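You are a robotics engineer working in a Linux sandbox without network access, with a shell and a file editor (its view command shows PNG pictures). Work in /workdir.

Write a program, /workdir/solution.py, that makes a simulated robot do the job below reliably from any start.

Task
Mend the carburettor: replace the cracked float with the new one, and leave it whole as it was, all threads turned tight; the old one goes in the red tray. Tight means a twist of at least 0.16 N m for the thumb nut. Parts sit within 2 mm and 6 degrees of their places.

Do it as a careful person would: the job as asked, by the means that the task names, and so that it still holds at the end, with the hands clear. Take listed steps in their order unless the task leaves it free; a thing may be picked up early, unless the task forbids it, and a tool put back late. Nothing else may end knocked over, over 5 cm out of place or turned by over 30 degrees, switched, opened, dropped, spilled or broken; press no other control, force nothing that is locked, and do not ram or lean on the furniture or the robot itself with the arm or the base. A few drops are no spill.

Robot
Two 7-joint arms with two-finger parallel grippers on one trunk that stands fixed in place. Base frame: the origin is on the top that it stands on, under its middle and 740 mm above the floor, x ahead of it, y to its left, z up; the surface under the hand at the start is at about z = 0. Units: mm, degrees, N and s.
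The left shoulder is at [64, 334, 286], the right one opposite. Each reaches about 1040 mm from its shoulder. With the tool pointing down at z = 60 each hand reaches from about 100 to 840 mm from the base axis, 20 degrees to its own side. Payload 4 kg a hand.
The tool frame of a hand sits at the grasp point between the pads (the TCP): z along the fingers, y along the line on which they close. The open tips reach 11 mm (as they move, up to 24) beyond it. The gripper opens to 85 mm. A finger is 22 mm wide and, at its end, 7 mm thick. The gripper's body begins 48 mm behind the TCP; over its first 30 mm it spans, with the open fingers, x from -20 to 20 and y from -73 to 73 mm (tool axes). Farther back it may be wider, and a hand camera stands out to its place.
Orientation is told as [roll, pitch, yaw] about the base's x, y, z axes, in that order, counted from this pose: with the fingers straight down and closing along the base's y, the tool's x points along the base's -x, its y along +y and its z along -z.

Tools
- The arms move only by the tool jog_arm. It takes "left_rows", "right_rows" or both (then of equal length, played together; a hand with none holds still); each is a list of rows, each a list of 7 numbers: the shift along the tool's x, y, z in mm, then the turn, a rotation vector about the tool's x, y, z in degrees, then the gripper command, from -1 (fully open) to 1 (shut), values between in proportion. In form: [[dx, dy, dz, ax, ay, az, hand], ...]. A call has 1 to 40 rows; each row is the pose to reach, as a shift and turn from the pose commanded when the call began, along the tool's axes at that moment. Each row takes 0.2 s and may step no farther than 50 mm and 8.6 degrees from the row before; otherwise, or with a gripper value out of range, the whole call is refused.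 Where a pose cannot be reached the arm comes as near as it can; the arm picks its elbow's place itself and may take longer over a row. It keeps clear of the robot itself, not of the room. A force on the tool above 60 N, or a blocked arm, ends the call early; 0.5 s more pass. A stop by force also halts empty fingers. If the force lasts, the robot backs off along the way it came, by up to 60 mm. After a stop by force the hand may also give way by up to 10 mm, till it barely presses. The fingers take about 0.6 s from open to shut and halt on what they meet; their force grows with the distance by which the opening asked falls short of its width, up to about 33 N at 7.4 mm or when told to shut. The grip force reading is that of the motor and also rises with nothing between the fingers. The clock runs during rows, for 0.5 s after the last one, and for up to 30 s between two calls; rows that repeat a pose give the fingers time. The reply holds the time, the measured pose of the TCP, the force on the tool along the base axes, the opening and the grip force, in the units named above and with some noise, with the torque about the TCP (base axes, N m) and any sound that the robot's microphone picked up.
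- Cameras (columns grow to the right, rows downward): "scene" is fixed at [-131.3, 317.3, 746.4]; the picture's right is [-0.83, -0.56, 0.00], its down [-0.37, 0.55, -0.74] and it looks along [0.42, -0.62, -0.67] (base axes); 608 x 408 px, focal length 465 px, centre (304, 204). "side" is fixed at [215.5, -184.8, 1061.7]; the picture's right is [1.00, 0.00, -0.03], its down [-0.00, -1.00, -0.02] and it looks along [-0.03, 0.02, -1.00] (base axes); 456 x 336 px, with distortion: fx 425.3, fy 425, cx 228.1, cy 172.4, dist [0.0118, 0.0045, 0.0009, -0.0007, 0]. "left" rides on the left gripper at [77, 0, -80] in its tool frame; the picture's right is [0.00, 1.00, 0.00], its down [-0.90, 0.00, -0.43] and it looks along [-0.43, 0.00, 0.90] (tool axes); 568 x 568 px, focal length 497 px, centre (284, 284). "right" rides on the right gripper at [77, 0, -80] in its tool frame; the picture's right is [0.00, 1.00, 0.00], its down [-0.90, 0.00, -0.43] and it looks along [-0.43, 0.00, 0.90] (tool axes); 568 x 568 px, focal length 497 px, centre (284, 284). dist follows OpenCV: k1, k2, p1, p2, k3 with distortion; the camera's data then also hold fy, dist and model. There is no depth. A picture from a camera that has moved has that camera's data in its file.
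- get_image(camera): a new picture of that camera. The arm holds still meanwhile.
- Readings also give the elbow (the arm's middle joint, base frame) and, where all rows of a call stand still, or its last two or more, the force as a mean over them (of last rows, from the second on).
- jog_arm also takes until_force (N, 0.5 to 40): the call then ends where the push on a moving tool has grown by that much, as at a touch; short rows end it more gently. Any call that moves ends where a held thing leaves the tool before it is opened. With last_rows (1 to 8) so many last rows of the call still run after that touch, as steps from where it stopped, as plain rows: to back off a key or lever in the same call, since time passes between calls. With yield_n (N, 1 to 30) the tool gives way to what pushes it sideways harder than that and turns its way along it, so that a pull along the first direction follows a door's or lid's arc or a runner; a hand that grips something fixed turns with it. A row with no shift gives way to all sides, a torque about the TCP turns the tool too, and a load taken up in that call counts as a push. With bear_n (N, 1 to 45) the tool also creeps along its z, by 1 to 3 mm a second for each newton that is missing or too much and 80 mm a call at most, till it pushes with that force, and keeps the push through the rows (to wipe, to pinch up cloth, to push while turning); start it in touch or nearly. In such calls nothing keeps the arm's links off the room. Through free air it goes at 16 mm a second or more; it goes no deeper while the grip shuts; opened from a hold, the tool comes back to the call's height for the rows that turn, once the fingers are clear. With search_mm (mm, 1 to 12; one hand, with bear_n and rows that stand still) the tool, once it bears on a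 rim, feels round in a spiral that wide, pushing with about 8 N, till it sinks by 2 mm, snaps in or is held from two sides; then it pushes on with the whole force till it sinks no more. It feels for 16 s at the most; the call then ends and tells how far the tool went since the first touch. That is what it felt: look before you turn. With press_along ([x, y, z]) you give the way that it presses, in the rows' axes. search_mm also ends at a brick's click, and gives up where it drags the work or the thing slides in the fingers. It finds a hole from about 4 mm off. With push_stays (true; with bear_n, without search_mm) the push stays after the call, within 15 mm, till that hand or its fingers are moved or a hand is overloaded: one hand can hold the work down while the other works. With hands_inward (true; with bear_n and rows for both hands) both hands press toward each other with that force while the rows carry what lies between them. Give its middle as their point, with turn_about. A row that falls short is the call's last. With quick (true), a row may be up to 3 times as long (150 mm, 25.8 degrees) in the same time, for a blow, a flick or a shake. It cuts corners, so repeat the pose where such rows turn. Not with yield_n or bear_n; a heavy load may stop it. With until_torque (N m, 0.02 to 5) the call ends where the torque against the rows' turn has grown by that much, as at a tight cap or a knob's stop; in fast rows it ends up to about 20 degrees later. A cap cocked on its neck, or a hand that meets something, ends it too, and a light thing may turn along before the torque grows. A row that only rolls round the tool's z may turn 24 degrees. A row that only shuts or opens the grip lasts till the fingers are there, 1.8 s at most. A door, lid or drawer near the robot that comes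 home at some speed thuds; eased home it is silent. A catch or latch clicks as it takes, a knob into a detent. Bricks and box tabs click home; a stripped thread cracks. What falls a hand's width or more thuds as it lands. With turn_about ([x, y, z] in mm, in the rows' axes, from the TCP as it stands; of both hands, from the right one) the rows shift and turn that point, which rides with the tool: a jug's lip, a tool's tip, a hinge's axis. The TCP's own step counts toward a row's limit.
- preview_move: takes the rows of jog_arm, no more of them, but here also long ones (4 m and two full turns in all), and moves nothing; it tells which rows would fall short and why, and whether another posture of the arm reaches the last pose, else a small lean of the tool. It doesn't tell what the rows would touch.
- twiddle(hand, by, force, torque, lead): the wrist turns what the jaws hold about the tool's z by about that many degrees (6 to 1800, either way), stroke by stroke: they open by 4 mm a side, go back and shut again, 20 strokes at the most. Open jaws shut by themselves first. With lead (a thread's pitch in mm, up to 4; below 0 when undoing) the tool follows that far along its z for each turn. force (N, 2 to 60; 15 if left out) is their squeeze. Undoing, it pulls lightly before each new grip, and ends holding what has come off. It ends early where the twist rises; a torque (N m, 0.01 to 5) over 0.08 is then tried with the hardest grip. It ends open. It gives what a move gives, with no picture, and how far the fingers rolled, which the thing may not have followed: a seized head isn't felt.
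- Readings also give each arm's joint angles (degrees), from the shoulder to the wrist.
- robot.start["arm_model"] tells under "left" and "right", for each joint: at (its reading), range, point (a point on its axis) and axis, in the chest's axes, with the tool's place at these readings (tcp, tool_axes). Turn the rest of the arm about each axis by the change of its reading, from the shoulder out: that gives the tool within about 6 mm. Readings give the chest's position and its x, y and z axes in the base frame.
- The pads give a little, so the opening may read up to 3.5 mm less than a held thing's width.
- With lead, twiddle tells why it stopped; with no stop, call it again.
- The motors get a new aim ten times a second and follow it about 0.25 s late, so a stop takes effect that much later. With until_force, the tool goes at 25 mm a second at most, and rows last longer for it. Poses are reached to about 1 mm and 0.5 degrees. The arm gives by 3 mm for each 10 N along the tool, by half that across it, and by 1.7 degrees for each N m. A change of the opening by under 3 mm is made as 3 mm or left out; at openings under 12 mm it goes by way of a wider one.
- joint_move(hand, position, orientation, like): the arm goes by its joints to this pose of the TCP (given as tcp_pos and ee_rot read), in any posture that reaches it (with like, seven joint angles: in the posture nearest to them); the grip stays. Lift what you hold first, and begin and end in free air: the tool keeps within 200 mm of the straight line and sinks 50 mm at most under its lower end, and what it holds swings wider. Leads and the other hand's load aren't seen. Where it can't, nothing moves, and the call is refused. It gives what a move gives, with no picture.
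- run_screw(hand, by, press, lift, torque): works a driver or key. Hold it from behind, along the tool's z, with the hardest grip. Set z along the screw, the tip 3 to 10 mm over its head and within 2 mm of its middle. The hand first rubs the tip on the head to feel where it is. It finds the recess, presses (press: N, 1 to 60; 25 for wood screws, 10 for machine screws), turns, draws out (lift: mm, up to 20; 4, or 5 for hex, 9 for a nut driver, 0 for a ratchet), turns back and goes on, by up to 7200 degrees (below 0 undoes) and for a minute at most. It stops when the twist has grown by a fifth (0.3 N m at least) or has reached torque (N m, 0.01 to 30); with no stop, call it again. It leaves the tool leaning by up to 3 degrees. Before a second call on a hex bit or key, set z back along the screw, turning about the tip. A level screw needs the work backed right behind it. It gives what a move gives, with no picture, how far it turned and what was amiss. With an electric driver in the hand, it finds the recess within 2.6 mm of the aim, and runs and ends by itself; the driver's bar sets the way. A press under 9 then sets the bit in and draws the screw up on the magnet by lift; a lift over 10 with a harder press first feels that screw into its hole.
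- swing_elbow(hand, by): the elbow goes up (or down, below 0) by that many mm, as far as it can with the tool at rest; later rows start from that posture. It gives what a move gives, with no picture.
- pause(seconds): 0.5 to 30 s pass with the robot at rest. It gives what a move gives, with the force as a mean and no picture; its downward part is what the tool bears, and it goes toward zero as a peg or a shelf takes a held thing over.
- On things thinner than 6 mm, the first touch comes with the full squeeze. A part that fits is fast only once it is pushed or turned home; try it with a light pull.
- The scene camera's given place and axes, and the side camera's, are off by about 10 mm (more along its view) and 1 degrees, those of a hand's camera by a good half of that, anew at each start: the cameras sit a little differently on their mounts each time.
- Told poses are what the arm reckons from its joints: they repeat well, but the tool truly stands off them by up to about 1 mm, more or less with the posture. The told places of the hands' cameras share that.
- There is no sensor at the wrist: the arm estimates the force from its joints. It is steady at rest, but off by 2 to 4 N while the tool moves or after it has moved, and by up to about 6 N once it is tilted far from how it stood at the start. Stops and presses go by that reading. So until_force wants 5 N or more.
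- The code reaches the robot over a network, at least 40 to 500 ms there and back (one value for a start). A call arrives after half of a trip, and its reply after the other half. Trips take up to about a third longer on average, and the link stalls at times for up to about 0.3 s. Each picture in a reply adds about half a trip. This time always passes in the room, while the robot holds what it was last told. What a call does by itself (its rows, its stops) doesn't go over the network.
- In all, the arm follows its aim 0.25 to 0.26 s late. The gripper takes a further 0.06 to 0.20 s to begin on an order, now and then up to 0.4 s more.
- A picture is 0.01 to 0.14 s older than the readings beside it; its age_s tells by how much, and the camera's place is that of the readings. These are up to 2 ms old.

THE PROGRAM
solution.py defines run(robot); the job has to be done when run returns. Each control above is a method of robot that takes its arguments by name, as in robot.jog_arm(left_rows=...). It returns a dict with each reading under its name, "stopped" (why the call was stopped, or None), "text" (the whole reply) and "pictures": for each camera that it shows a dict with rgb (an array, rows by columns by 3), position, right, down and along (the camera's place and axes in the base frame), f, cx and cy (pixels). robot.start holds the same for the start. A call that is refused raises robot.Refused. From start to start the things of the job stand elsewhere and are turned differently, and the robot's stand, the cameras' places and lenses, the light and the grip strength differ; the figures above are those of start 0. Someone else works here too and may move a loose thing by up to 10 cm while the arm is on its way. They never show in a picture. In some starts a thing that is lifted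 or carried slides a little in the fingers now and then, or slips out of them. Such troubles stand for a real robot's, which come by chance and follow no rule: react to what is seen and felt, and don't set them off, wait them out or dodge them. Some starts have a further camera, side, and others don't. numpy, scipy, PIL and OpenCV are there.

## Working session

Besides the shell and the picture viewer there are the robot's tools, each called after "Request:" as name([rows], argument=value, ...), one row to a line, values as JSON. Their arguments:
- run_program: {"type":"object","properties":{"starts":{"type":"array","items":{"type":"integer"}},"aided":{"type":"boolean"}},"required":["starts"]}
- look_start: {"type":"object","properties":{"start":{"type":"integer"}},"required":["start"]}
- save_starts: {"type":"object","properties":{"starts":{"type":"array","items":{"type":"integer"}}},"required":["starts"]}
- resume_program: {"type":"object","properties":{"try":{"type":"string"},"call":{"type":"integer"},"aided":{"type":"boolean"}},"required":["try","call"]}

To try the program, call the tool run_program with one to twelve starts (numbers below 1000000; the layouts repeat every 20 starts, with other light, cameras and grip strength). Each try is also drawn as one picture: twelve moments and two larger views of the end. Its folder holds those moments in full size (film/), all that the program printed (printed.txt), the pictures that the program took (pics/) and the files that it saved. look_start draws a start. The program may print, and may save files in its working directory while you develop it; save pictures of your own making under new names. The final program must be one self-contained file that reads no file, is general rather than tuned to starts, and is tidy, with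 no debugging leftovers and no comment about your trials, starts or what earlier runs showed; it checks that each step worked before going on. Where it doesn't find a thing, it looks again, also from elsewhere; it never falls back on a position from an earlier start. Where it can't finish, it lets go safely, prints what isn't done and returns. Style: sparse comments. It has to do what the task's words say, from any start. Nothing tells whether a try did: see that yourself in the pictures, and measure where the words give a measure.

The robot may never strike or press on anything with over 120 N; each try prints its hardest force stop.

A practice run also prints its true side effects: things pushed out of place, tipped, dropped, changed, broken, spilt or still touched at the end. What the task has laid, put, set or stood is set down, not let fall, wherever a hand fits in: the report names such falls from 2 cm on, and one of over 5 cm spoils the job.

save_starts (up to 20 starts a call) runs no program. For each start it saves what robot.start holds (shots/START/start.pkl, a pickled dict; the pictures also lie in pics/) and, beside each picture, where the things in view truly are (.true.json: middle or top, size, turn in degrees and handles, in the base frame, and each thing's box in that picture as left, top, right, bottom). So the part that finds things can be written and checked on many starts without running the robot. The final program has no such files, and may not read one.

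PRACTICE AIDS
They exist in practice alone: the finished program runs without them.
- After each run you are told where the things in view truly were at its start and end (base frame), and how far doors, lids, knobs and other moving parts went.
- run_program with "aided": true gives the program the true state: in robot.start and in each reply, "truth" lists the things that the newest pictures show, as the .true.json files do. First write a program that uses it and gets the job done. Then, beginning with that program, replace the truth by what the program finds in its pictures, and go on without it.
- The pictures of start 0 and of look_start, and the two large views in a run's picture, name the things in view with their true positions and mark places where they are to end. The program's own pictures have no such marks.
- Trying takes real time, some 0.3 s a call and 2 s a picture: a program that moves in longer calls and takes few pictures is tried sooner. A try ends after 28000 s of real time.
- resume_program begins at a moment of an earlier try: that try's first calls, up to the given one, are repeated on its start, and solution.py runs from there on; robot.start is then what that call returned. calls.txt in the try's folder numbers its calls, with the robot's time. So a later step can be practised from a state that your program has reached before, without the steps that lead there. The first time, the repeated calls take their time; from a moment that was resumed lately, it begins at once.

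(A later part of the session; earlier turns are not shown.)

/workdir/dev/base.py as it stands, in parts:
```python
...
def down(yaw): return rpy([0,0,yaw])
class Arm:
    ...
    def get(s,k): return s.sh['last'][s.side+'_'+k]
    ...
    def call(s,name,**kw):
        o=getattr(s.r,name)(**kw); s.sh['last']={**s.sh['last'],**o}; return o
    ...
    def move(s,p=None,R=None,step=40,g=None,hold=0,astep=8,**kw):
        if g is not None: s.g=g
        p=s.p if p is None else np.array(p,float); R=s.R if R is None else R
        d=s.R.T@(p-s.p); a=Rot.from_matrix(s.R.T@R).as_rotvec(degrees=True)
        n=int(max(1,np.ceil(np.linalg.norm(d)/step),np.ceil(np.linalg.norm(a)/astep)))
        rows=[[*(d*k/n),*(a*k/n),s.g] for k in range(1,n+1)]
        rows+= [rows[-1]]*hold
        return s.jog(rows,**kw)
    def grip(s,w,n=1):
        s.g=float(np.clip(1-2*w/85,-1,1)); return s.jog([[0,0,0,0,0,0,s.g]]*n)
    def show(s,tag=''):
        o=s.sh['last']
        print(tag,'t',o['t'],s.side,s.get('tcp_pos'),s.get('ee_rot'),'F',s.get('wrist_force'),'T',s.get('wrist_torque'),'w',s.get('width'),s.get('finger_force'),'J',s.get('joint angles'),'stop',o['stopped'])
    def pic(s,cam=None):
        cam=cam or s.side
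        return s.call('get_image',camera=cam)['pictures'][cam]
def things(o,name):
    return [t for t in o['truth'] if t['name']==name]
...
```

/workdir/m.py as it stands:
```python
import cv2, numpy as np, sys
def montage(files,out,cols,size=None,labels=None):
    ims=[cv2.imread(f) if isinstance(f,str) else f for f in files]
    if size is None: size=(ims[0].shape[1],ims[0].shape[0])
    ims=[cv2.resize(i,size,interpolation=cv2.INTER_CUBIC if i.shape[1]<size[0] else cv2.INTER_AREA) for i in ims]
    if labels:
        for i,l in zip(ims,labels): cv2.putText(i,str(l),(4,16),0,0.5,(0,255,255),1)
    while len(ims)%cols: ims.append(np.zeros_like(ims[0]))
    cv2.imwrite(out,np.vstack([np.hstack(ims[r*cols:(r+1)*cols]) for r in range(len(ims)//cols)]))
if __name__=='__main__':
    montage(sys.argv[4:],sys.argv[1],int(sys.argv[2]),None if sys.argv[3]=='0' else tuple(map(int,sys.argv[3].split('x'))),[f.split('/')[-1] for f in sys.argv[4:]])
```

Request:
run_program(starts=[0], aided=true)

```text
start 0: the program ran to its end; ended at 36 s after 31 calls; force stops 0; side effects: none; picture: runs/003_start0/film.png
truly, at the start (base frame, mm): new float middle [249.0, 70.0, 9.0], turned 170.0 degrees; float chamber cover middle [320.0, -150.0, 104.0], turned -90.0 degrees; thumb nut middle [320.0, -112.0, 127.0], turned -90.0 degrees; thumb nut middle [320.0, -188.0, 127.0], turned -90.0 degrees; red tray top [216.0, -403.0, 4.0], turned -123.0 degrees; leaflet middle [526.0, -123.0, 133.0], turned -92.0 degrees; red tray middle [216.0, -403.0, 14.0], turned -123.0 degrees
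truly, at the end (base frame, mm): new float middle [249.0, 70.0, 9.0], turned 170.0 degrees; float chamber cover middle [320.0, -150.0, 104.0], turned -90.0 degrees; thumb nut middle [320.0, -112.0, 127.0], turned -90.0 degrees; thumb nut middle [320.0, -188.0, 127.0], turned -90.0 degrees; red tray top [216.0, -403.0, 4.0], turned -123.0 degrees; leaflet middle [526.0, -123.0, 133.0], turned -92.0 degrees
0, 'foot_top_z': [120.0, 134.0]}, {'name': 'thumb nut', 'centre': [320.0, -188.0, 127.0], 'size': [23.0, 23.0, 14.0], 'yaw': -90.0, 'tilt': 0, 'foot_top_z': [120.0, 134.0]}, {'name': 'red tray', 'top': [216.0, -403.0, 4.0], 'size': [132.0, 102.0], 'yaw': -123.0}, {'name': 'leaflet', 'centre': [526.0, -123.0, 133.0], 'size': [420.0, 193.0, 265.0], 'yaw': -92.0, 'tilt': 0, 'foot_top_z': [0.0, 265.0]}], 'pictures': {}}
{'stopped': None, 'text': 'every row is in reach', 'every row is in reach': '', 'truth': [{'name': 'new float', 'centre': [249.0, 70.0, 9.0], 'size': [44.0, 44.0, 18.0], 'yaw': 170.0, 'tilt': 0, 'foot_top_z': [0.0, 18.0]}, {'name': 'float chamber cover', 'centre': [320.0, -150.0, 104.0], 'size': [92.0, 56.0, 40.0], 'yaw': -90.0, 'tilt': 0, 'foot_top_z': [84.0, 124.0]}, {'name': 'thumb nut', 'centre': [320.0, -112.0, 127.0], 'size': [23.0, 23.0, 14.0], 'yaw': -90.0, 'tilt': 0, 'foot_top_z': [120.0, 134.0]}, {'name': 'thumb nut', 'centre': [320.0, -188.0, 127.0], 'size': [23.0, 23.0, 14.0], 'yaw': -90.0, 'tilt': 0, 'foot_top_z': [120.0, 134.0]}, {'name': 'red tray', 'top': [216.0, -403.0, 4.0], 'size': [132.0, 102.0], 'yaw': -123.0}, {'name': 'leaflet', 'centre': [526.0, -123.0, 133.0], 'size': [420.0, 193.0, 265.0], 'yaw': -92.0, 'tilt': 0, 'foot_top_z': [0.0, 265.0]}], 'pictures': {}}
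{'stopped': None, 'text': "right hand would fall short: row 1 (row 1: the arm would meet the robot's body; short by 650.0 mm and 0.0 degrees; no clear posture reaches the last pose from here)", 'right hand would fall short': "row 1 (row 1: the arm would meet the robot's body; short by 650.0 mm and 0.0 degrees; no clear posture reaches the last pose from here)", 'truth': [{'name': 'new float', 'centre': [249.0, 70.0, 9.0], 'size': [44.0, 44.0, 18.0], 'yaw': 170.0, 'tilt': 0, 'foot_top_z': [0.0, 18.0]}, {'name': 'float chamber cover', 'centre': [320.0, -150.0, 104.0], 'size': [92.0, 56.0, 40.0], 'yaw': -90.0, 'tilt': 0, 'foot_top_z': [84.0, 124.0]}, {'name': 'thumb nut', 'centre': [320.0, -112.0, 127.0], 'size': [23.0, 23.0, 14.0], 'yaw': -90.0, 'tilt': 0, 'foot_top_z': [120.0, 134.0]}, {'name': 'thumb nut', 'centre': [320.0, -188.0, 127.0], 'size': [23.0, 23.0, 14.0], 'yaw': -90.0, 'tilt': 0, 'foot_top_z': [120.0, 134.0]}, {'name': 'red tray', 'top': [216.0, -403.0, 4.0], 'size': [132.0, 102.0], 'yaw': -123.0}, {'name': 'leaflet', 'centre': [526.0, -123.0, 133.0], 'size': [420.0, 193.0, 265.0], 'yaw': -92.0, 'tilt': 0, 'foot_top_z': [0.0, 265.0]}], 'pictures': {}}
```

```bash
cd /workdir; ls runs/003_start0 runs/003_start0/*/; cut -c1-400 runs/003_start0/printed.txt; head -8 runs/003_start0/calls.txt; python3 m.py pics/a.png 3 0 runs/003_start0/pics/0{0[1-9],[1-9]?}_right.png
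```

```text
runs/003_start0:
calls.txt
film
film.png
pics
printed.txt
solution.py

runs/003_start0/film/:
00_0s.png
01_7s.png
02_7s.png
03_13s.png
04_13s.png
05_20s.png
06_20s.png
07_26s.png
08_26s.png
09_32s.png
10_32s.png
11_36s.png

runs/003_start0/pics/:
000_left.json
000_left.png
000_right.json
000_right.png
000_scene.json
000_scene.png
000_side.json
000_side.png
005_right.json
005_right.png
007_right.json
007_right.png
009_right.json
009_right.png
011_right.json
011_right.png
014_right.json
014_right.png
016_right.json
016_right.png
018_right.json
018_right.png
021_right.json
021_right.png
026_right.json
026_right.png
030_right.json
030_right.png
032_right.json
032_right.png
dict_keys(['stopped', 'text', 't', 'left_tcp_pos', 'left_ee_rot', 'left_wrist_force', 'left_wrist_torque', 'left_width', 'left_finger_force', 'left_joint angles', 'left_elbow', 'right_tcp_pos', 'right_ee_rot', 'right_wrist_force', 'right_wrist_torque', 'right_width', 'right_finger_force', 'right_joint angles', 'right_elbow', "left joints allow a turn about the tool's z of", 'chest position', 'ches
 t 7.1 right [420.1, -230.9, 420.6] [-0.1, 0.0, 9.8] F [0.2, 1.2, 0.0] T [-0.12, -0.2, 0.17] w 85.3 0.0 J [58.3, 10.3, 54.2, 78.0, -8.3, 95.9, -175.5] stop None
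taken
 t 8.4 right [440.3, -229.6, 329.6] [0.0, 0.1, 10.3] F [1.7, 0.7, 0.7] T [-0.01, 0.18, 0.17] w 85.3 0.0 J [54.8, 14.8, 52.6, 90.3, -11.9, 80.9, -170.9] stop None
 t 10.4 right [319.2, -148.6, 300.1] [-0.1, -0.3, 60.1] F [1.5, 0.2, 0.7] T [0.21, 0.03, 0.16] w 85.3 0.0 J [70.4, 1.4, 37.0, 106.8, -0.9, 71.8, -153.0] stop None
 t 11.8 right [319.8, -150.8, 200.2] [0.1, -0.2, 59.9] F [0.0, 0.9, 0.4] T [-0.01, -0.07, 0.13] w 85.3 0.0 J [68.7, 9.9, 40.0, 119.7, -8.2, 52.8, -144.3] stop None
 t 13.2 right [319.6, -150.0, 159.3] [0.2, 0.1, 90.4] F [-0.1, -0.2, 0.5] T [0.05, -0.26, 0.19] w 85.3 0.1 J [61.2, 14.5, 32.4, 123.3, -10.9, 45.1, -111.4] stop None
 t 15.1 right [320.8, -149.8, 160.5] [-0.2, -0.1, 134.7] F [0.1, 0.9, 0.5] T [0.05, -0.13, 0.26] w 85.3 0.1 J [53.1, 13.5, 22.5, 123.1, -7.5, 44.5, -71.0] stop None
 t 16.9 right [319.6, -149.6, 160.5] [0.1, 0.3, 180.0] F [-0.5, 1.4, 0.3] T [-0.02, -0.24, 0.15] w 85.3 0.0 J [45.7, 13.1, 13.0, 123.0, -3.8, 44.0, -30.3] stop None
 t 19.9 right [320.4, -150.4, 160.1] [0.1, 0.0, -89.8] F [1.1, 0.5, -0.4] T [-0.06, -0.14, 0.0] w 85.3 0.1 J [31.6, 13.4, -3.2, 122.5, 1.1, 44.0, 54.7] stop None
 t 23.0 right [319.7, -150.6, 219.4] [0.2, -0.1, 179.8] F [0.0, 0.7, 1.0] T [-0.01, -0.04, -0.02] w 85.3 0.0 J [42.0, 7.4, 8.4, 116.3, -1.2, 56.6, -33.2] stop None
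 t 25.9 right [319.9, -149.1, 220.0] [-0.1, -0.1, 90.1] F [1.4, 0.7, -0.2] T [0.02, 0.13, 0.13] w 85.3 0.1 J [48.6, 7.2, 15.8, 116.6, -2.4, 56.4, -121.5] stop None
 t 27.8 right [304.0, -190.2, 180.3] [-1.4, -27.6, 66.7] F [0.2, 0.9, 2.0] T [-0.21, 0.09, 0.12] w 85.3 0.0 J [33.6, -2.1, 29.9, 145.1, -47.8, 31.3, -76.8] stop None
     {'name': 'new float', 'centre': [249.0, 70.0, 9.0], 'size': [44.0, 44.0, 18.0], 'yaw': 170.0, 'tilt': 0, 'foot_top_z': [0.0, 18.0]}
     {'name': 'float chamber cover', 'centre': [320.0, -150.0, 104.0], 'size': [92.0, 56.0, 40.0], 'yaw': -90.0, 'tilt': 0, 'foot_top_z': [84.0, 124.0]}
     {'name': 'thumb nut', 'centre': [320.0, -112.0, 127.0], 'size': [23.0, 23.0, 14.0], 'yaw': -90.0, 'tilt': 0, 'foot_top_z': [120.0, 134.0]}
     {'name': 'thumb nut', 'centre': [320.0, -188.0, 127.0], 'size': [23.0, 23.0, 14.0], 'yaw': -90.0, 'tilt': 0, 'foot_top_z': [120.0, 134.0]}
     {'name': 'red tray', 'top': [216.0, -403.0, 4.0], 'size': [132.0, 102.0], 'yaw': -123.0}
     {'name': 'leaflet', 'centre': [526.0, -123.0, 133.0], 'size': [420.0, 193.0, 265.0], 'yaw': -92.0, 'tilt': 0, 'foot_top_z': [0.0, 265.0]}
     {'name': 'red tray', 'centre': [216.0, -403.0, 14.0], 'size': [140.0, 110.0, 28.0], 'yaw': -123.0, 'tilt': 0, 'foot_top_z': [0.0, 28.0]}
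 t 29.8 right [260.4, -149.2, 220.6] [0.1, 0.5, 90.3] F [0.9, -0.5, 0.0] T [0.27, -0.11, 0.26] w 85.3 0.0 J [46.8, 1.4, 4.8, 122.7, 0.3, 56.3, -131.8] stop None
 t 32.2 right [250.1, 69.1, 221.2] [0.0, -0.1, 89.6] F [-0.9, 0.3, 0.1] T [0.2, -0.21, 0.08] w 85.3 0.1 J [58.6, 23.0, -8.1, 94.3, 3.5, 62.8, -158.1] stop None
 t 33.9 right [248.5, 70.4, 49.7] [0.1, 0.1, 90.1] F [1.5, 0.9, 0.5] T [-0.06, -0.06, 0.22] w 85.3 0.1 J [62.1, 38.5, -3.6, 106.1, 3.8, 35.5, -157.9] stop None
 t 36.3 right [248.4, 69.8, 219.2] [-0.1, -0.1, 90.1] F [0.8, 0.8, -1.4] T [0.0, 0.01, 0.1] w 85.3 0.2 J [62.2, 22.9, -3.4, 94.7, 1.5, 62.4, -155.9] stop None
t: 36.3
left_tcp_pos: [450.4, 249.3, 380.0]
left_ee_rot: [-0.1, 0.1, 0.0]
left_wrist_force: [1.9, 1.7, 0.8]
left_wrist_torque: [-0.26, 0.21, 0.06]
left_width: 85.3
left_finger_force: 0.1
left_joint angles: [21.4, 11.5, 12.9, 80.2, -2.6, 88.7, 171.3]
left_elbow: [141.9, 303.9, 697.9]
right_tcp_pos: [248.4, 69.8, 219.2]
right_ee_rot: [-0.1, -0.1, 90.1]
right_wrist_force: [0.8, 0.8, -1.4]
right_wrist_torque: [0.0, 0.01, 0.1]
right_width: 85.3
right_finger_force: 0.2
right_joint angles: [62.2, 22.9, -3.4, 94.7, 1.5, 62.4, -155.9]
right_elbow: [141.0, -187.9, 674.0]
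right joints allow a turn about the tool's z of: [60.0, -360.0]
chest position: [-0.0, -0.0, 285.9]
chest axes: [[1.0, 0.0, 0.0], [0.0, 1.0, 0.0], [0.0, 0.0, 1.0]]
{'stopped': None, 'text': "right hand would fall short: row 1 (row 1: the arm would meet the robot's body; short by 0.0 mm and 235.0 degrees; another posture of the arm reaches the last pose)", 'right hand would fall short': "row 1 (row 1: the arm would meet the robot's body; short by 0.0 mm and 235.0 degrees; another posture of the arm reaches the last pose)", 'truth': [{'name': 'new float', 'cen
{'stopped': None, 'text': 'every row is in reach', 'every row is in reach': '', 'truth': [{'name': 'new float', 'centre': [249.0, 70.0, 9.0], 'size': [44.0, 44.0, 18.0], 'yaw': 170.0, 'tilt': 0, 'foot_top_z': [0.0, 18.0]}, {'name': 'float chamber cover', 'centre': [320.0, -150.0, 104.0], 'size': [92.0, 56.0, 40.0], 'yaw': -90.0, 'tilt': 0, 'foot_top_z': [84.0, 124.0]}, {'name': 'thumb nut', 'centr
{'stopped': None, 'text': "right hand would fall short: row 1 (row 1: the arm would meet the robot's body; short by 650.0 mm and 0.0 degrees; no clear posture reaches the last pose from here)", 'right hand would fall short': "row 1 (row 1: the arm would meet the robot's body; short by 650.0 mm and 0.0 degrees; no clear posture reaches the last pose from here)", 'truth': [{'name': 'new float', 'cen
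1 2.9 s jog_arm
2 4.1 s jog_arm
3 7.1 s jog_arm
4 7.2 s get_image
5 8.4 s jog_arm
6 8.4 s get_image
7 10.4 s jog_arm
8 10.4 s get_image
```

View /workdir/pics/a.png

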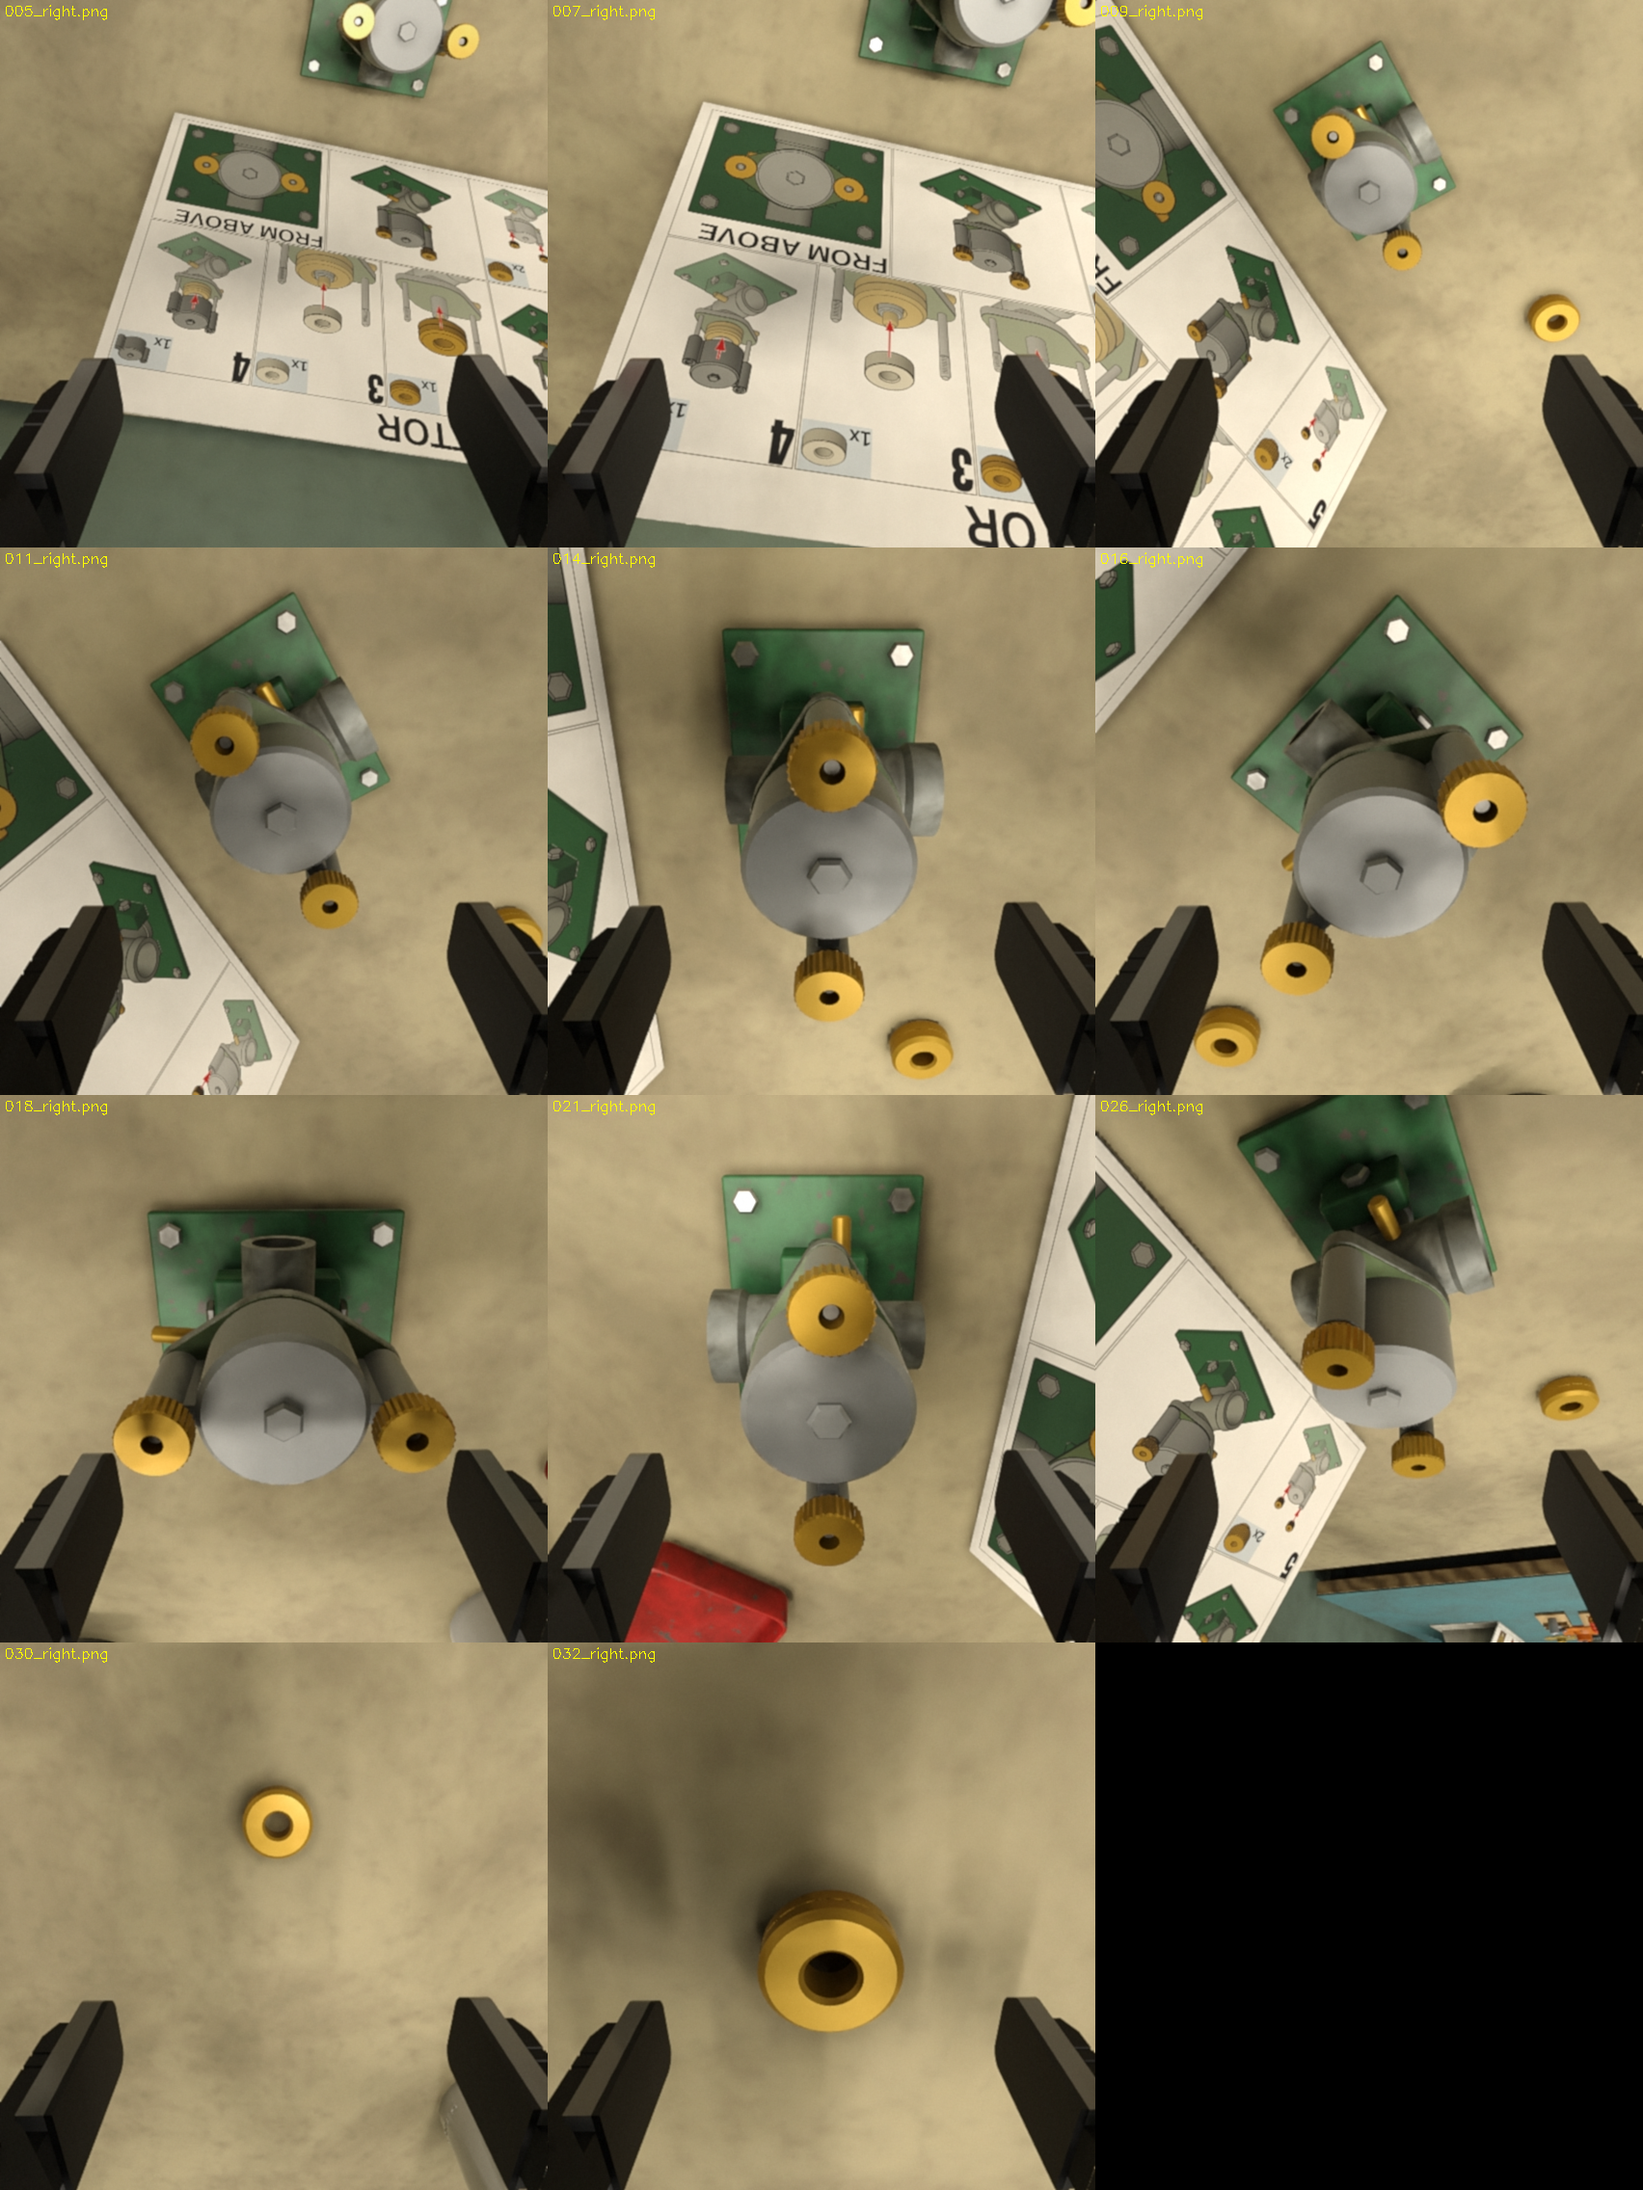

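```bash
cd /workdir; cat >> dev/base.py <<'E'
def extra(o):
    known=('left_','right_','chest','t:')
    return ' | '.join(l for l in o['text'].split('\n') if not l.startswith(known))
def goto(A,p,R=None,**kw):
    A.move(p,R,**kw)
    R=A.R if R is None else R
    A.move(p,R)
E
cat > dev/e2.py <<'E'
def run(robot):
    sh={'last':robot.start}
    A=Arm(robot,'right',sh); L=Arm(robot,'left',sh)
    o=L.move([450,250,380])
    A.move([425,-600,400])
    A.move([320,-300,300],down(170))
    A.g=1-2*36/85
    goto(A,[320,-112,175],down(180)); A.show(); A.pic()
    goto(A,[320,-112,147],down(180)); A.show(); A.pic(); A.pic('scene')
    A.grip(0); A.show(); A.pic()
    for i in range(8):
        o=A.call('twiddle',hand='right',by=-360,force=20,lead=-1.5); A.show(extra(o)); A.pic()
        print([ (t['centre'],t['yaw']) for t in things(sh['last'],'thumb nut')])
        if A.get('width')<24: break
    A.pic('scene')
E
cat dev/base.py dev/e2.py > solution.py
```

```text
(no output)
```

Request:
run_program(starts=[0], aided=true)

```text
start 0: the program ran to its end; ended at 250 s after 27 calls; force stops 0; side effects: ca nut0 is still touched; picture: runs/004_start0/film.png
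truly, at the start (base frame, mm): new float middle [249.0, 70.0, 9.0], turned 170.0 degrees; float chamber cover middle [320.0, -150.0, 104.0], turned -90.0 degrees; thumb nut middle [320.0, -112.0, 127.0], turned -90.0 degrees; thumb nut middle [320.0, -188.0, 127.0], turned -90.0 degrees; red tray top [216.0, -403.0, 4.0], turned -123.0 degrees; leaflet middle [526.0, -123.0, 133.0], turned -92.0 degrees; red tray middle [216.0, -403.0, 14.0], turned -123.0 degrees
truly, at the end (base frame, mm): new float middle [249.0, 70.0, 9.0], turned 170.0 degrees; float chamber cover middle [320.0, -150.0, 104.0], turned -90.0 degrees; thumb nut middle [320.0, -112.0, 138.0], turned -180.0 degrees; thumb nut middle [320.0, -188.0, 127.0], turned -90.0 degrees; red tray top [216.0, -403.0, 4.0], turned -123.0 degrees; leaflet middle [526.0, -123.0, 133.0], turned -92.0 degrees; red tray middle [216.0, -403.0, 14.0], turned -123.0 degrees
 t 12.5 right [320.3, -111.7, 174.8] [0.0, 0.1, 180.0] F [-1.0, -0.1, 0.3] T [0.1, -0.18, 0.13] w 35.7 0.1 J [21.3, 16.1, -22.8, 116.7, 8.4, 48.7, -48.9] stop None
 t 14.1 right [319.6, -111.2, 147.3] [0.0, 0.2, 179.9] F [1.0, 1.6, -0.4] T [-0.18, -0.09, 0.1] w 35.7 0.0 J [22.7, 19.0, -21.8, 119.3, 10.3, 43.2, -51.0] stop None
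 t 15.4 right [319.9, -111.8, 146.3] [0.4, 0.2, 179.9] F [-0.1, -2.1, -0.7] T [-0.18, -0.34, 0.23] w 22.9 33.2 J [23.1, 19.2, -21.6, 119.2, 10.7, 43.4, -51.5] stop None
fingers rolled: -360.0 | strokes: 3 t 43.1 right [319.4, -111.9, 146.6] [0.1, 0.0, -0.2] F [0.3, 0.2, 1.1] T [0.03, -0.17, 0.02] w 34.9 0.1 J [-8.0, 35.7, -69.5, 118.5, 41.5, 55.4, 95.9] stop None
[([320.0, -112.0, 128.0], -90.0), ([320.0, -188.0, 127.0], -90.0)]
fingers rolled: -360.0 | strokes: 4 t 79.6 right [320.2, -112.0, 147.4] [0.1, 0.3, -0.2] F [-0.1, 1.3, 0.2] T [-0.03, -0.13, 0.09] w 34.9 0.1 J [-8.1, 35.7, -69.3, 118.2, 41.1, 55.4, 96.5] stop None
[([320.0, -112.0, 129.0], -90.0), ([320.0, -188.0, 127.0], -90.0)]
fingers rolled: -360.0 | strokes: 4 t 117.3 right [320.0, -111.9, 148.6] [-0.1, 1.0, 0.0] F [-0.1, 1.2, 0.3] T [-0.1, -0.19, -0.13] w 34.9 0.0 J [-9.1, 38.0, -72.1, 117.5, 42.6, 58.0, 95.1] stop None
[([320.0, -112.0, 130.0], -90.0), ([320.0, -188.0, 127.0], -90.0)]
fingers rolled: -360.0 | strokes: 4 t 155.5 right [320.2, -111.8, 149.9] [-0.5, 1.2, 0.0] F [2.3, 0.4, 0.5] T [0.08, 0.31, 0.1] w 34.9 0.1 J [-9.0, 38.6, -72.7, 116.8, 42.7, 59.3, 94.7] stop None
[([320.0, -112.0, 131.0], -90.0), ([320.0, -188.0, 127.0], -90.0)]
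fingers rolled: -360.0 | strokes: 4 t 192.4 right [319.8, -111.5, 151.1] [-1.2, 1.1, 0.1] F [1.5, 0.1, -0.4] T [0.01, 0.16, 0.21] w 34.9 0.1 J [-7.8, 37.5, -71.2, 116.5, 41.6, 59.3, 95.7] stop None
[([320.0, -112.0, 132.0], -90.0), ([320.0, -188.0, 127.0], -90.0)]
fingers rolled: -360.0 | strokes: 4 t 229.0 right [320.2, -111.5, 152.8] [-1.8, 1.0, 0.1] F [1.1, 1.6, 0.4] T [-0.21, 0.12, -0.04] w 34.9 0.0 J [-7.0, 37.0, -70.5, 116.0, 41.1, 59.8, 95.9] stop None
[([320.0, -112.0, 133.0], -90.0), ([320.0, -188.0, 127.0], -90.0)]
fingers rolled: -270.0 | strokes: 3 | stopped: it has come off its thread and is still held t 249.9 right [320.6, -111.6, 158.9] [0.9, 1.8, 90.4] F [-0.5, 0.4, -0.6] T [0.06, -0.16, 0.18] w 22.9 32.9 J [-10.2, 54.5, -91.5, 115.4, 55.5, 78.3, 169.0] stop it has come off its thread and is still held
[([320.0, -112.0, 138.0], -180.0), ([320.0, -188.0, 127.0], -90.0)]
```

```bash
cd /workdir; d=$(ls -d runs/* | tail -1); cut -c1-600 $d/printed.txt; python3 m.py pics/a.png 4 450x450 $(ls $d/pics/*_right.png | tail -n +2)
```

```text
 t 12.5 right [320.3, -111.7, 174.8] [0.0, 0.1, 180.0] F [-1.0, -0.1, 0.3] T [0.1, -0.18, 0.13] w 35.7 0.1 J [21.3, 16.1, -22.8, 116.7, 8.4, 48.7, -48.9] stop None
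 t 14.1 right [319.6, -111.2, 147.3] [0.0, 0.2, 179.9] F [1.0, 1.6, -0.4] T [-0.18, -0.09, 0.1] w 35.7 0.0 J [22.7, 19.0, -21.8, 119.3, 10.3, 43.2, -51.0] stop None
 t 15.4 right [319.9, -111.8, 146.3] [0.4, 0.2, 179.9] F [-0.1, -2.1, -0.7] T [-0.18, -0.34, 0.23] w 22.9 33.2 J [23.1, 19.2, -21.6, 119.2, 10.7, 43.4, -51.5] stop None
fingers rolled: -360.0 | strokes: 3 t 43.1 right [319.4, -111.9, 146.6] [0.1, 0.0, -0.2] F [0.3, 0.2, 1.1] T [0.03, -0.17, 0.02] w 34.9 0.1 J [-8.0, 35.7, -69.5, 118.5, 41.5, 55.4, 95.9] stop None
[([320.0, -112.0, 128.0], -90.0), ([320.0, -188.0, 127.0], -90.0)]
fingers rolled: -360.0 | strokes: 4 t 79.6 right [320.2, -112.0, 147.4] [0.1, 0.3, -0.2] F [-0.1, 1.3, 0.2] T [-0.03, -0.13, 0.09] w 34.9 0.1 J [-8.1, 35.7, -69.3, 118.2, 41.1, 55.4, 96.5] stop None
[([320.0, -112.0, 129.0], -90.0), ([320.0, -188.0, 127.0], -90.0)]
fingers rolled: -360.0 | strokes: 4 t 117.3 right [320.0, -111.9, 148.6] [-0.1, 1.0, 0.0] F [-0.1, 1.2, 0.3] T [-0.1, -0.19, -0.13] w 34.9 0.0 J [-9.1, 38.0, -72.1, 117.5, 42.6, 58.0, 95.1] stop None
[([320.0, -112.0, 130.0], -90.0), ([320.0, -188.0, 127.0], -90.0)]
fingers rolled: -360.0 | strokes: 4 t 155.5 right [320.2, -111.8, 149.9] [-0.5, 1.2, 0.0] F [2.3, 0.4, 0.5] T [0.08, 0.31, 0.1] w 34.9 0.1 J [-9.0, 38.6, -72.7, 116.8, 42.7, 59.3, 94.7] stop None
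[([320.0, -112.0, 131.0], -90.0), ([320.0, -188.0, 127.0], -90.0)]
fingers rolled: -360.0 | strokes: 4 t 192.4 right [319.8, -111.5, 151.1] [-1.2, 1.1, 0.1] F [1.5, 0.1, -0.4] T [0.01, 0.16, 0.21] w 34.9 0.1 J [-7.8, 37.5, -71.2, 116.5, 41.6, 59.3, 95.7] stop None
[([320.0, -112.0, 132.0], -90.0), ([320.0, -188.0, 127.0], -90.0)]
fingers rolled: -360.0 | strokes: 4 t 229.0 right [320.2, -111.5, 152.8] [-1.8, 1.0, 0.1] F [1.1, 1.6, 0.4] T [-0.21, 0.12, -0.04] w 34.9 0.0 J [-7.0, 37.0, -70.5, 116.0, 41.1, 59.8, 95.9] stop None
[([320.0, -112.0, 133.0], -90.0), ([320.0, -188.0, 127.0], -90.0)]
fingers rolled: -270.0 | strokes: 3 | stopped: it has come off its thread and is still held t 249.9 right [320.6, -111.6, 158.9] [0.9, 1.8, 90.4] F [-0.5, 0.4, -0.6] T [0.06, -0.16, 0.18] w 22.9 32.9 J [-10.2, 54.5, -91.5, 115.4, 55.5, 78.3, 169.0] stop it has come off its thread and is still held
[([320.0, -112.0, 138.0], -180.0), ([320.0, -188.0, 127.0], -90.0)]
```

View /workdir/pics/a.png

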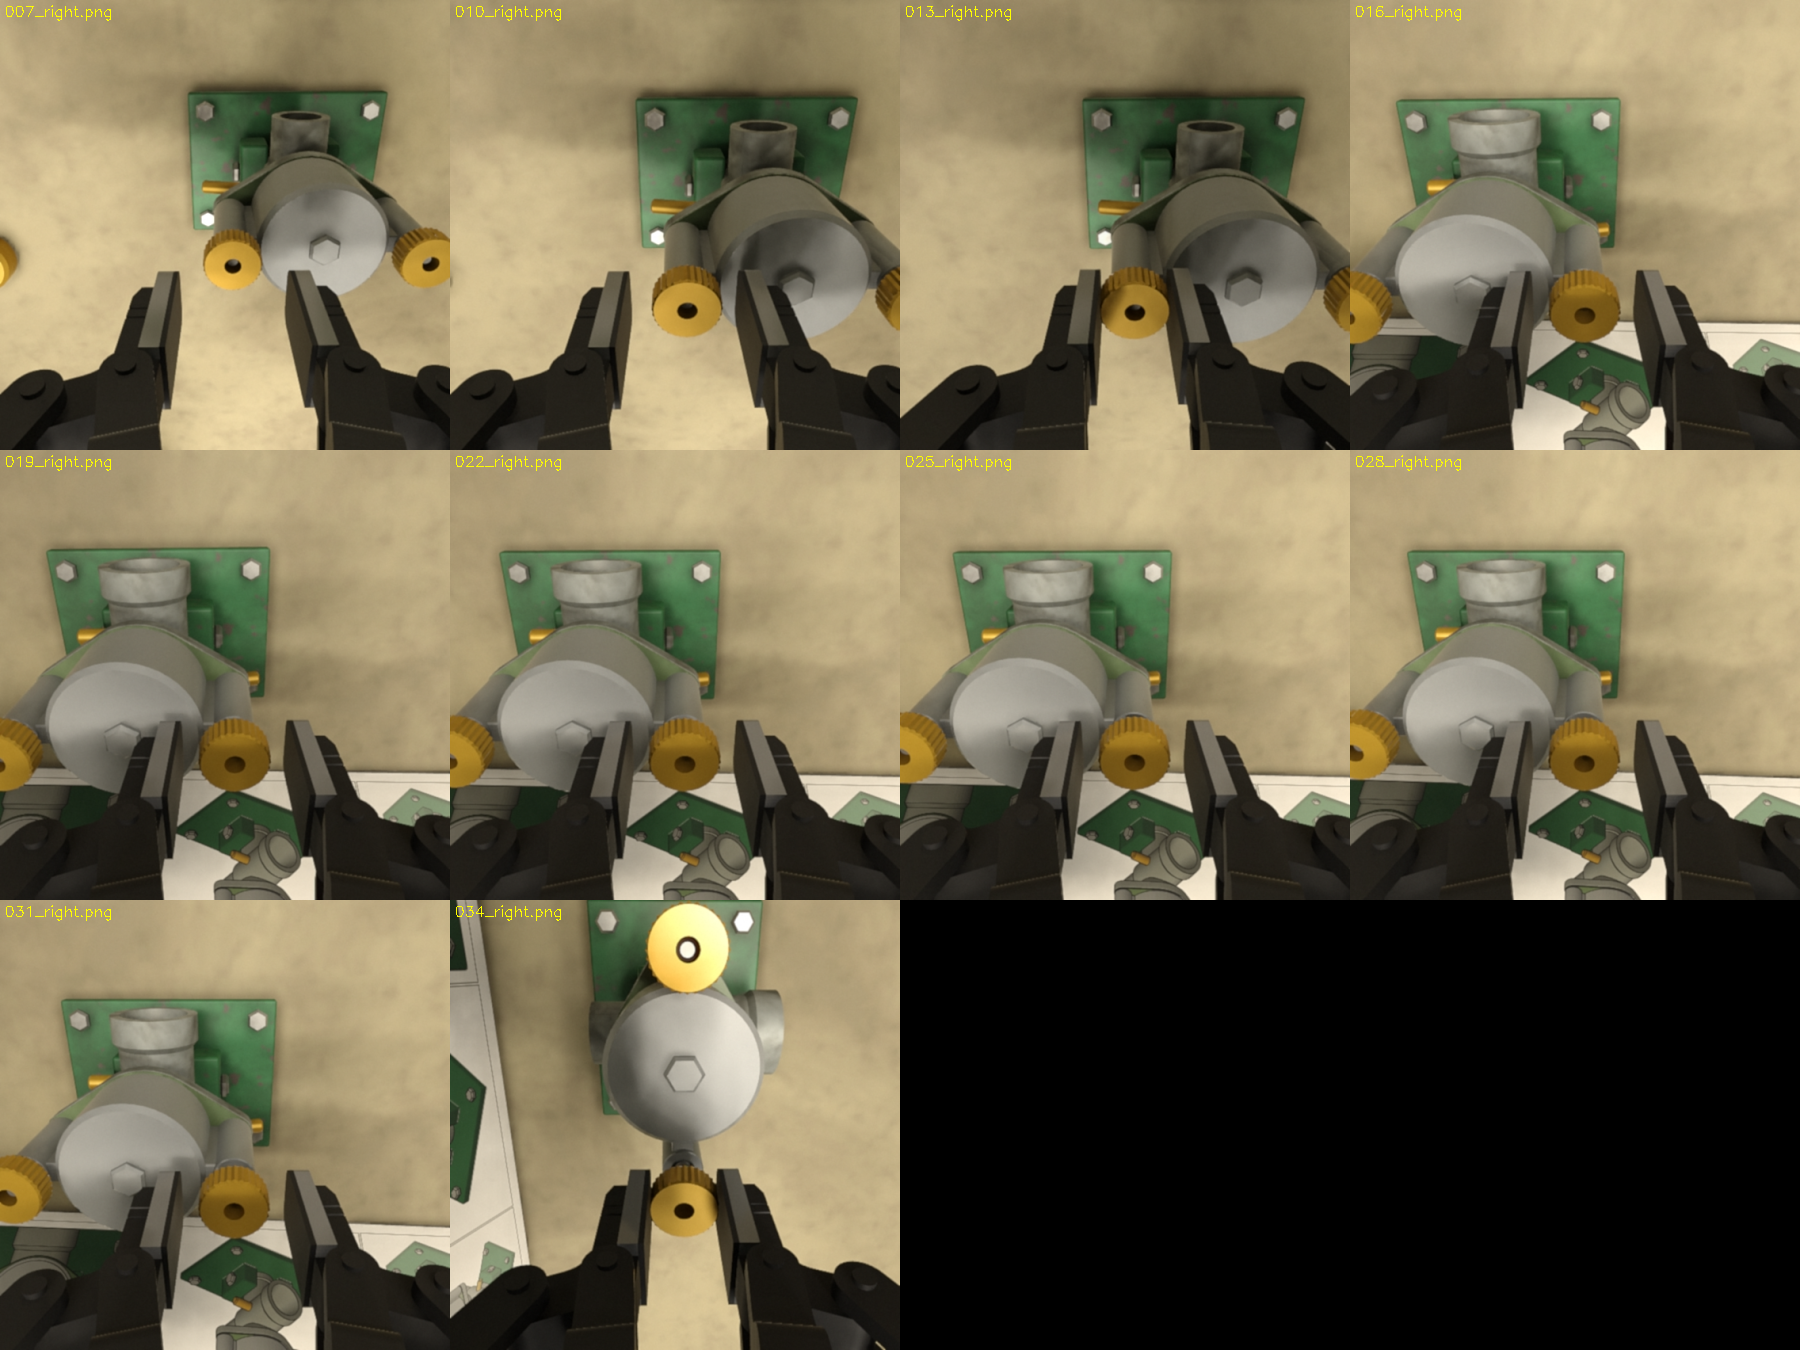

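```bash
cd /workdir; cat > dev/base2.py <<'E'
import numpy as np, cv2, json, pickle, time
from scipy.spatial.transform import Rotation as Rot
R0=np.diag([-1.,1,-1])
def rpy(r): return Rot.from_euler('xyz',r,degrees=True).as_matrix()@R0
def down(yaw): return rpy([0,0,yaw])
def rv(a): return Rot.from_rotvec(a,degrees=True).as_matrix()
def extra(o):
    known=('left_','right_','chest','t:')
    return ' | '.join(l for l in o['text'].split('\n') if not l.startswith(known))
class Arm:
    def __init__(s,robot,side,shared):
        s.r=robot; s.side=side; s.sh=shared; s.g=-1.0; s.sync()
    def sync(s): s.cp=s.p; s.cR=s.R
    def get(s,k): return s.sh['last'][s.side+'_'+k]
    @property
    def p(s): return np.array(s.get('tcp_pos'))
    @property
    def R(s): return rpy(s.get('ee_rot'))
    def call(s,name,**kw):
        o=getattr(s.r,name)(**kw); s.sh['last']={**s.sh['last'],**o}; s.o=o; return o
    def jog(s,rows,**kw):
        o=s.call('jog_arm',**{s.side+'_rows':[[float(x) for x in r] for r in rows]},**kw)
        s.cp=s.cp+s.cR@np.array(rows[-1][:3]); s.cR=s.cR@rv(rows[-1][3:6])
        if o['stopped'] or 'bear_n' in kw: s.sync()
        return o
    def move(s,p=None,R=None,step=40,g=None,hold=0,astep=8,**kw):
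        if g is not None: s.g=g
        p=s.cp if p is None else np.array(p,float); R=s.cR if R is None else R
        d=s.cR.T@(p-s.cp); a=Rot.from_matrix(s.cR.T@R).as_rotvec(degrees=True)
        n=int(max(1,np.ceil(np.linalg.norm(d)/step),np.ceil(np.linalg.norm(a)/astep)))
        rows=[[*(d*k/n),*(a*k/n),s.g] for k in range(1,n+1)]
        rows+= [rows[-1]]*hold
        return s.jog(rows,**kw)
    def roll(s,a,dz=0,astep=23.9,**kw):
        n=int(np.ceil(abs(a)/astep))
        return s.jog([[0,0,dz*k/n,0,0,a*k/n,s.g] for k in range(1,n+1)],**kw)
    def grip(s,w,n=1):
        s.g=float(np.clip(1-2*w/85,-1,1)); return s.jog([[0,0,0,0,0,0,s.g]]*n)
    def show(s,tag=''):
        o=s.sh['last']
        print(tag,'t',o['t'],s.get('tcp_pos'),s.get('ee_rot'),'err',np.round(s.p-s.cp,1),'F',s.get('wrist_force'),'T',s.get('wrist_torque'),'w',s.get('width'),s.get('finger_force'),'J',[round(j) for j in s.get('joint angles')],'|',extra(s.o))
    def pic(s,cam=None):
        cam=cam or s.side
        return s.call('get_image',camera=cam)['pictures'][cam]
def things(o,name):
    return [t for t in o['truth'] if t['name']==name]
def ptruth(o,skip=('leaflet','red tray')):
    print('    TRUTH','; '.join(f"{x['name']} {x.get('centre')} {x['size']} y{x['yaw']} t{x.get('tilt')}" for x in o.get('truth') or [] if x['name'] not in skip))
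E
cat > dev/e3.py <<'E'
def undo(A,xy,sh):
    A.move([*xy,175],down(180),g=1-2*32/85); A.show('above')
    A.call('pause',seconds=1); A.show('pause')
    A.move([*xy,146.5],down(180),step=15); A.show('at')
    A.call('pause',seconds=1); A.show('pause')
    A.roll(100); A.show('back')
    for i in range(10):
        A.grip(0); A.show('shut')
        A.roll(-270,dz=-0.75,quick=True); A.show('turn')
        if i>=8:
            A.jog([[0,0,-2.5,0,0,0,A.g]]*3); A.show('pull')
            if i==9: break
            A.jog([[0,0,2.5,0,0,0,A.g]]*1); A.show('ret')
        A.grip(31); A.show('open')
        A.roll(270,quick=True); A.show('back')
    A.pic(); ptruth(sh['last'])
def run(robot):
    sh={'last':robot.start}
    A=Arm(robot,'right',sh); L=Arm(robot,'left',sh)
    o=L.move([450,250,380])
    A.move([425,-600,400]); A.show()
    A.move([320,-300,300],down(170)); A.show()
    for xy,park in (((320,-112),(200,-100)),((320,-188),(200,-160))):
        undo(A,xy,sh)
        A.move([*xy,180],until_force=10); A.show('lift'); A.pic()
        A.move([*park,180],down(180)); A.show()
        A.move([*park,40]); A.show()
        A.move([*park,20],step=2,until_force=5); A.show('down')
        A.grip(32); A.show(); A.move([*park,60]); A.pic(); ptruth(sh['last'])
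        A.move([*park,180])
    A.move([320,-150,180],down(180),g=-1); A.pic()
    A.move([320,-150,170],down(90),g=-1); A.pic()
    A.move([320,-150,122],step=15); A.show(); A.pic()
    A.grip(0); A.show(); A.pic()
    A.move([320,-150,200],step=5,until_force=20); A.show('cover up'); A.pic(); A.pic('scene'); ptruth(sh['last'])
    A.move([300,-20,200]); A.move([300,-20,55]); A.move([300,-20,30],step=2,until_force=5); A.show('down')
    A.grip(75); A.move([300,-20,100]); A.pic(); ptruth(sh['last'])
    A.move([300,-20,200]);
    A.move([320,-150,180],down(90),g=-1); A.pic()
    A.move([320,-150,155],down(90),g=-1); A.pic()
    A.move([320,-150,155],down(180),g=-1); A.pic(); ptruth(sh['last'])
    A.pic('scene')
E
cat dev/base2.py dev/e3.py > solution.py
```

```text
(no output)
```

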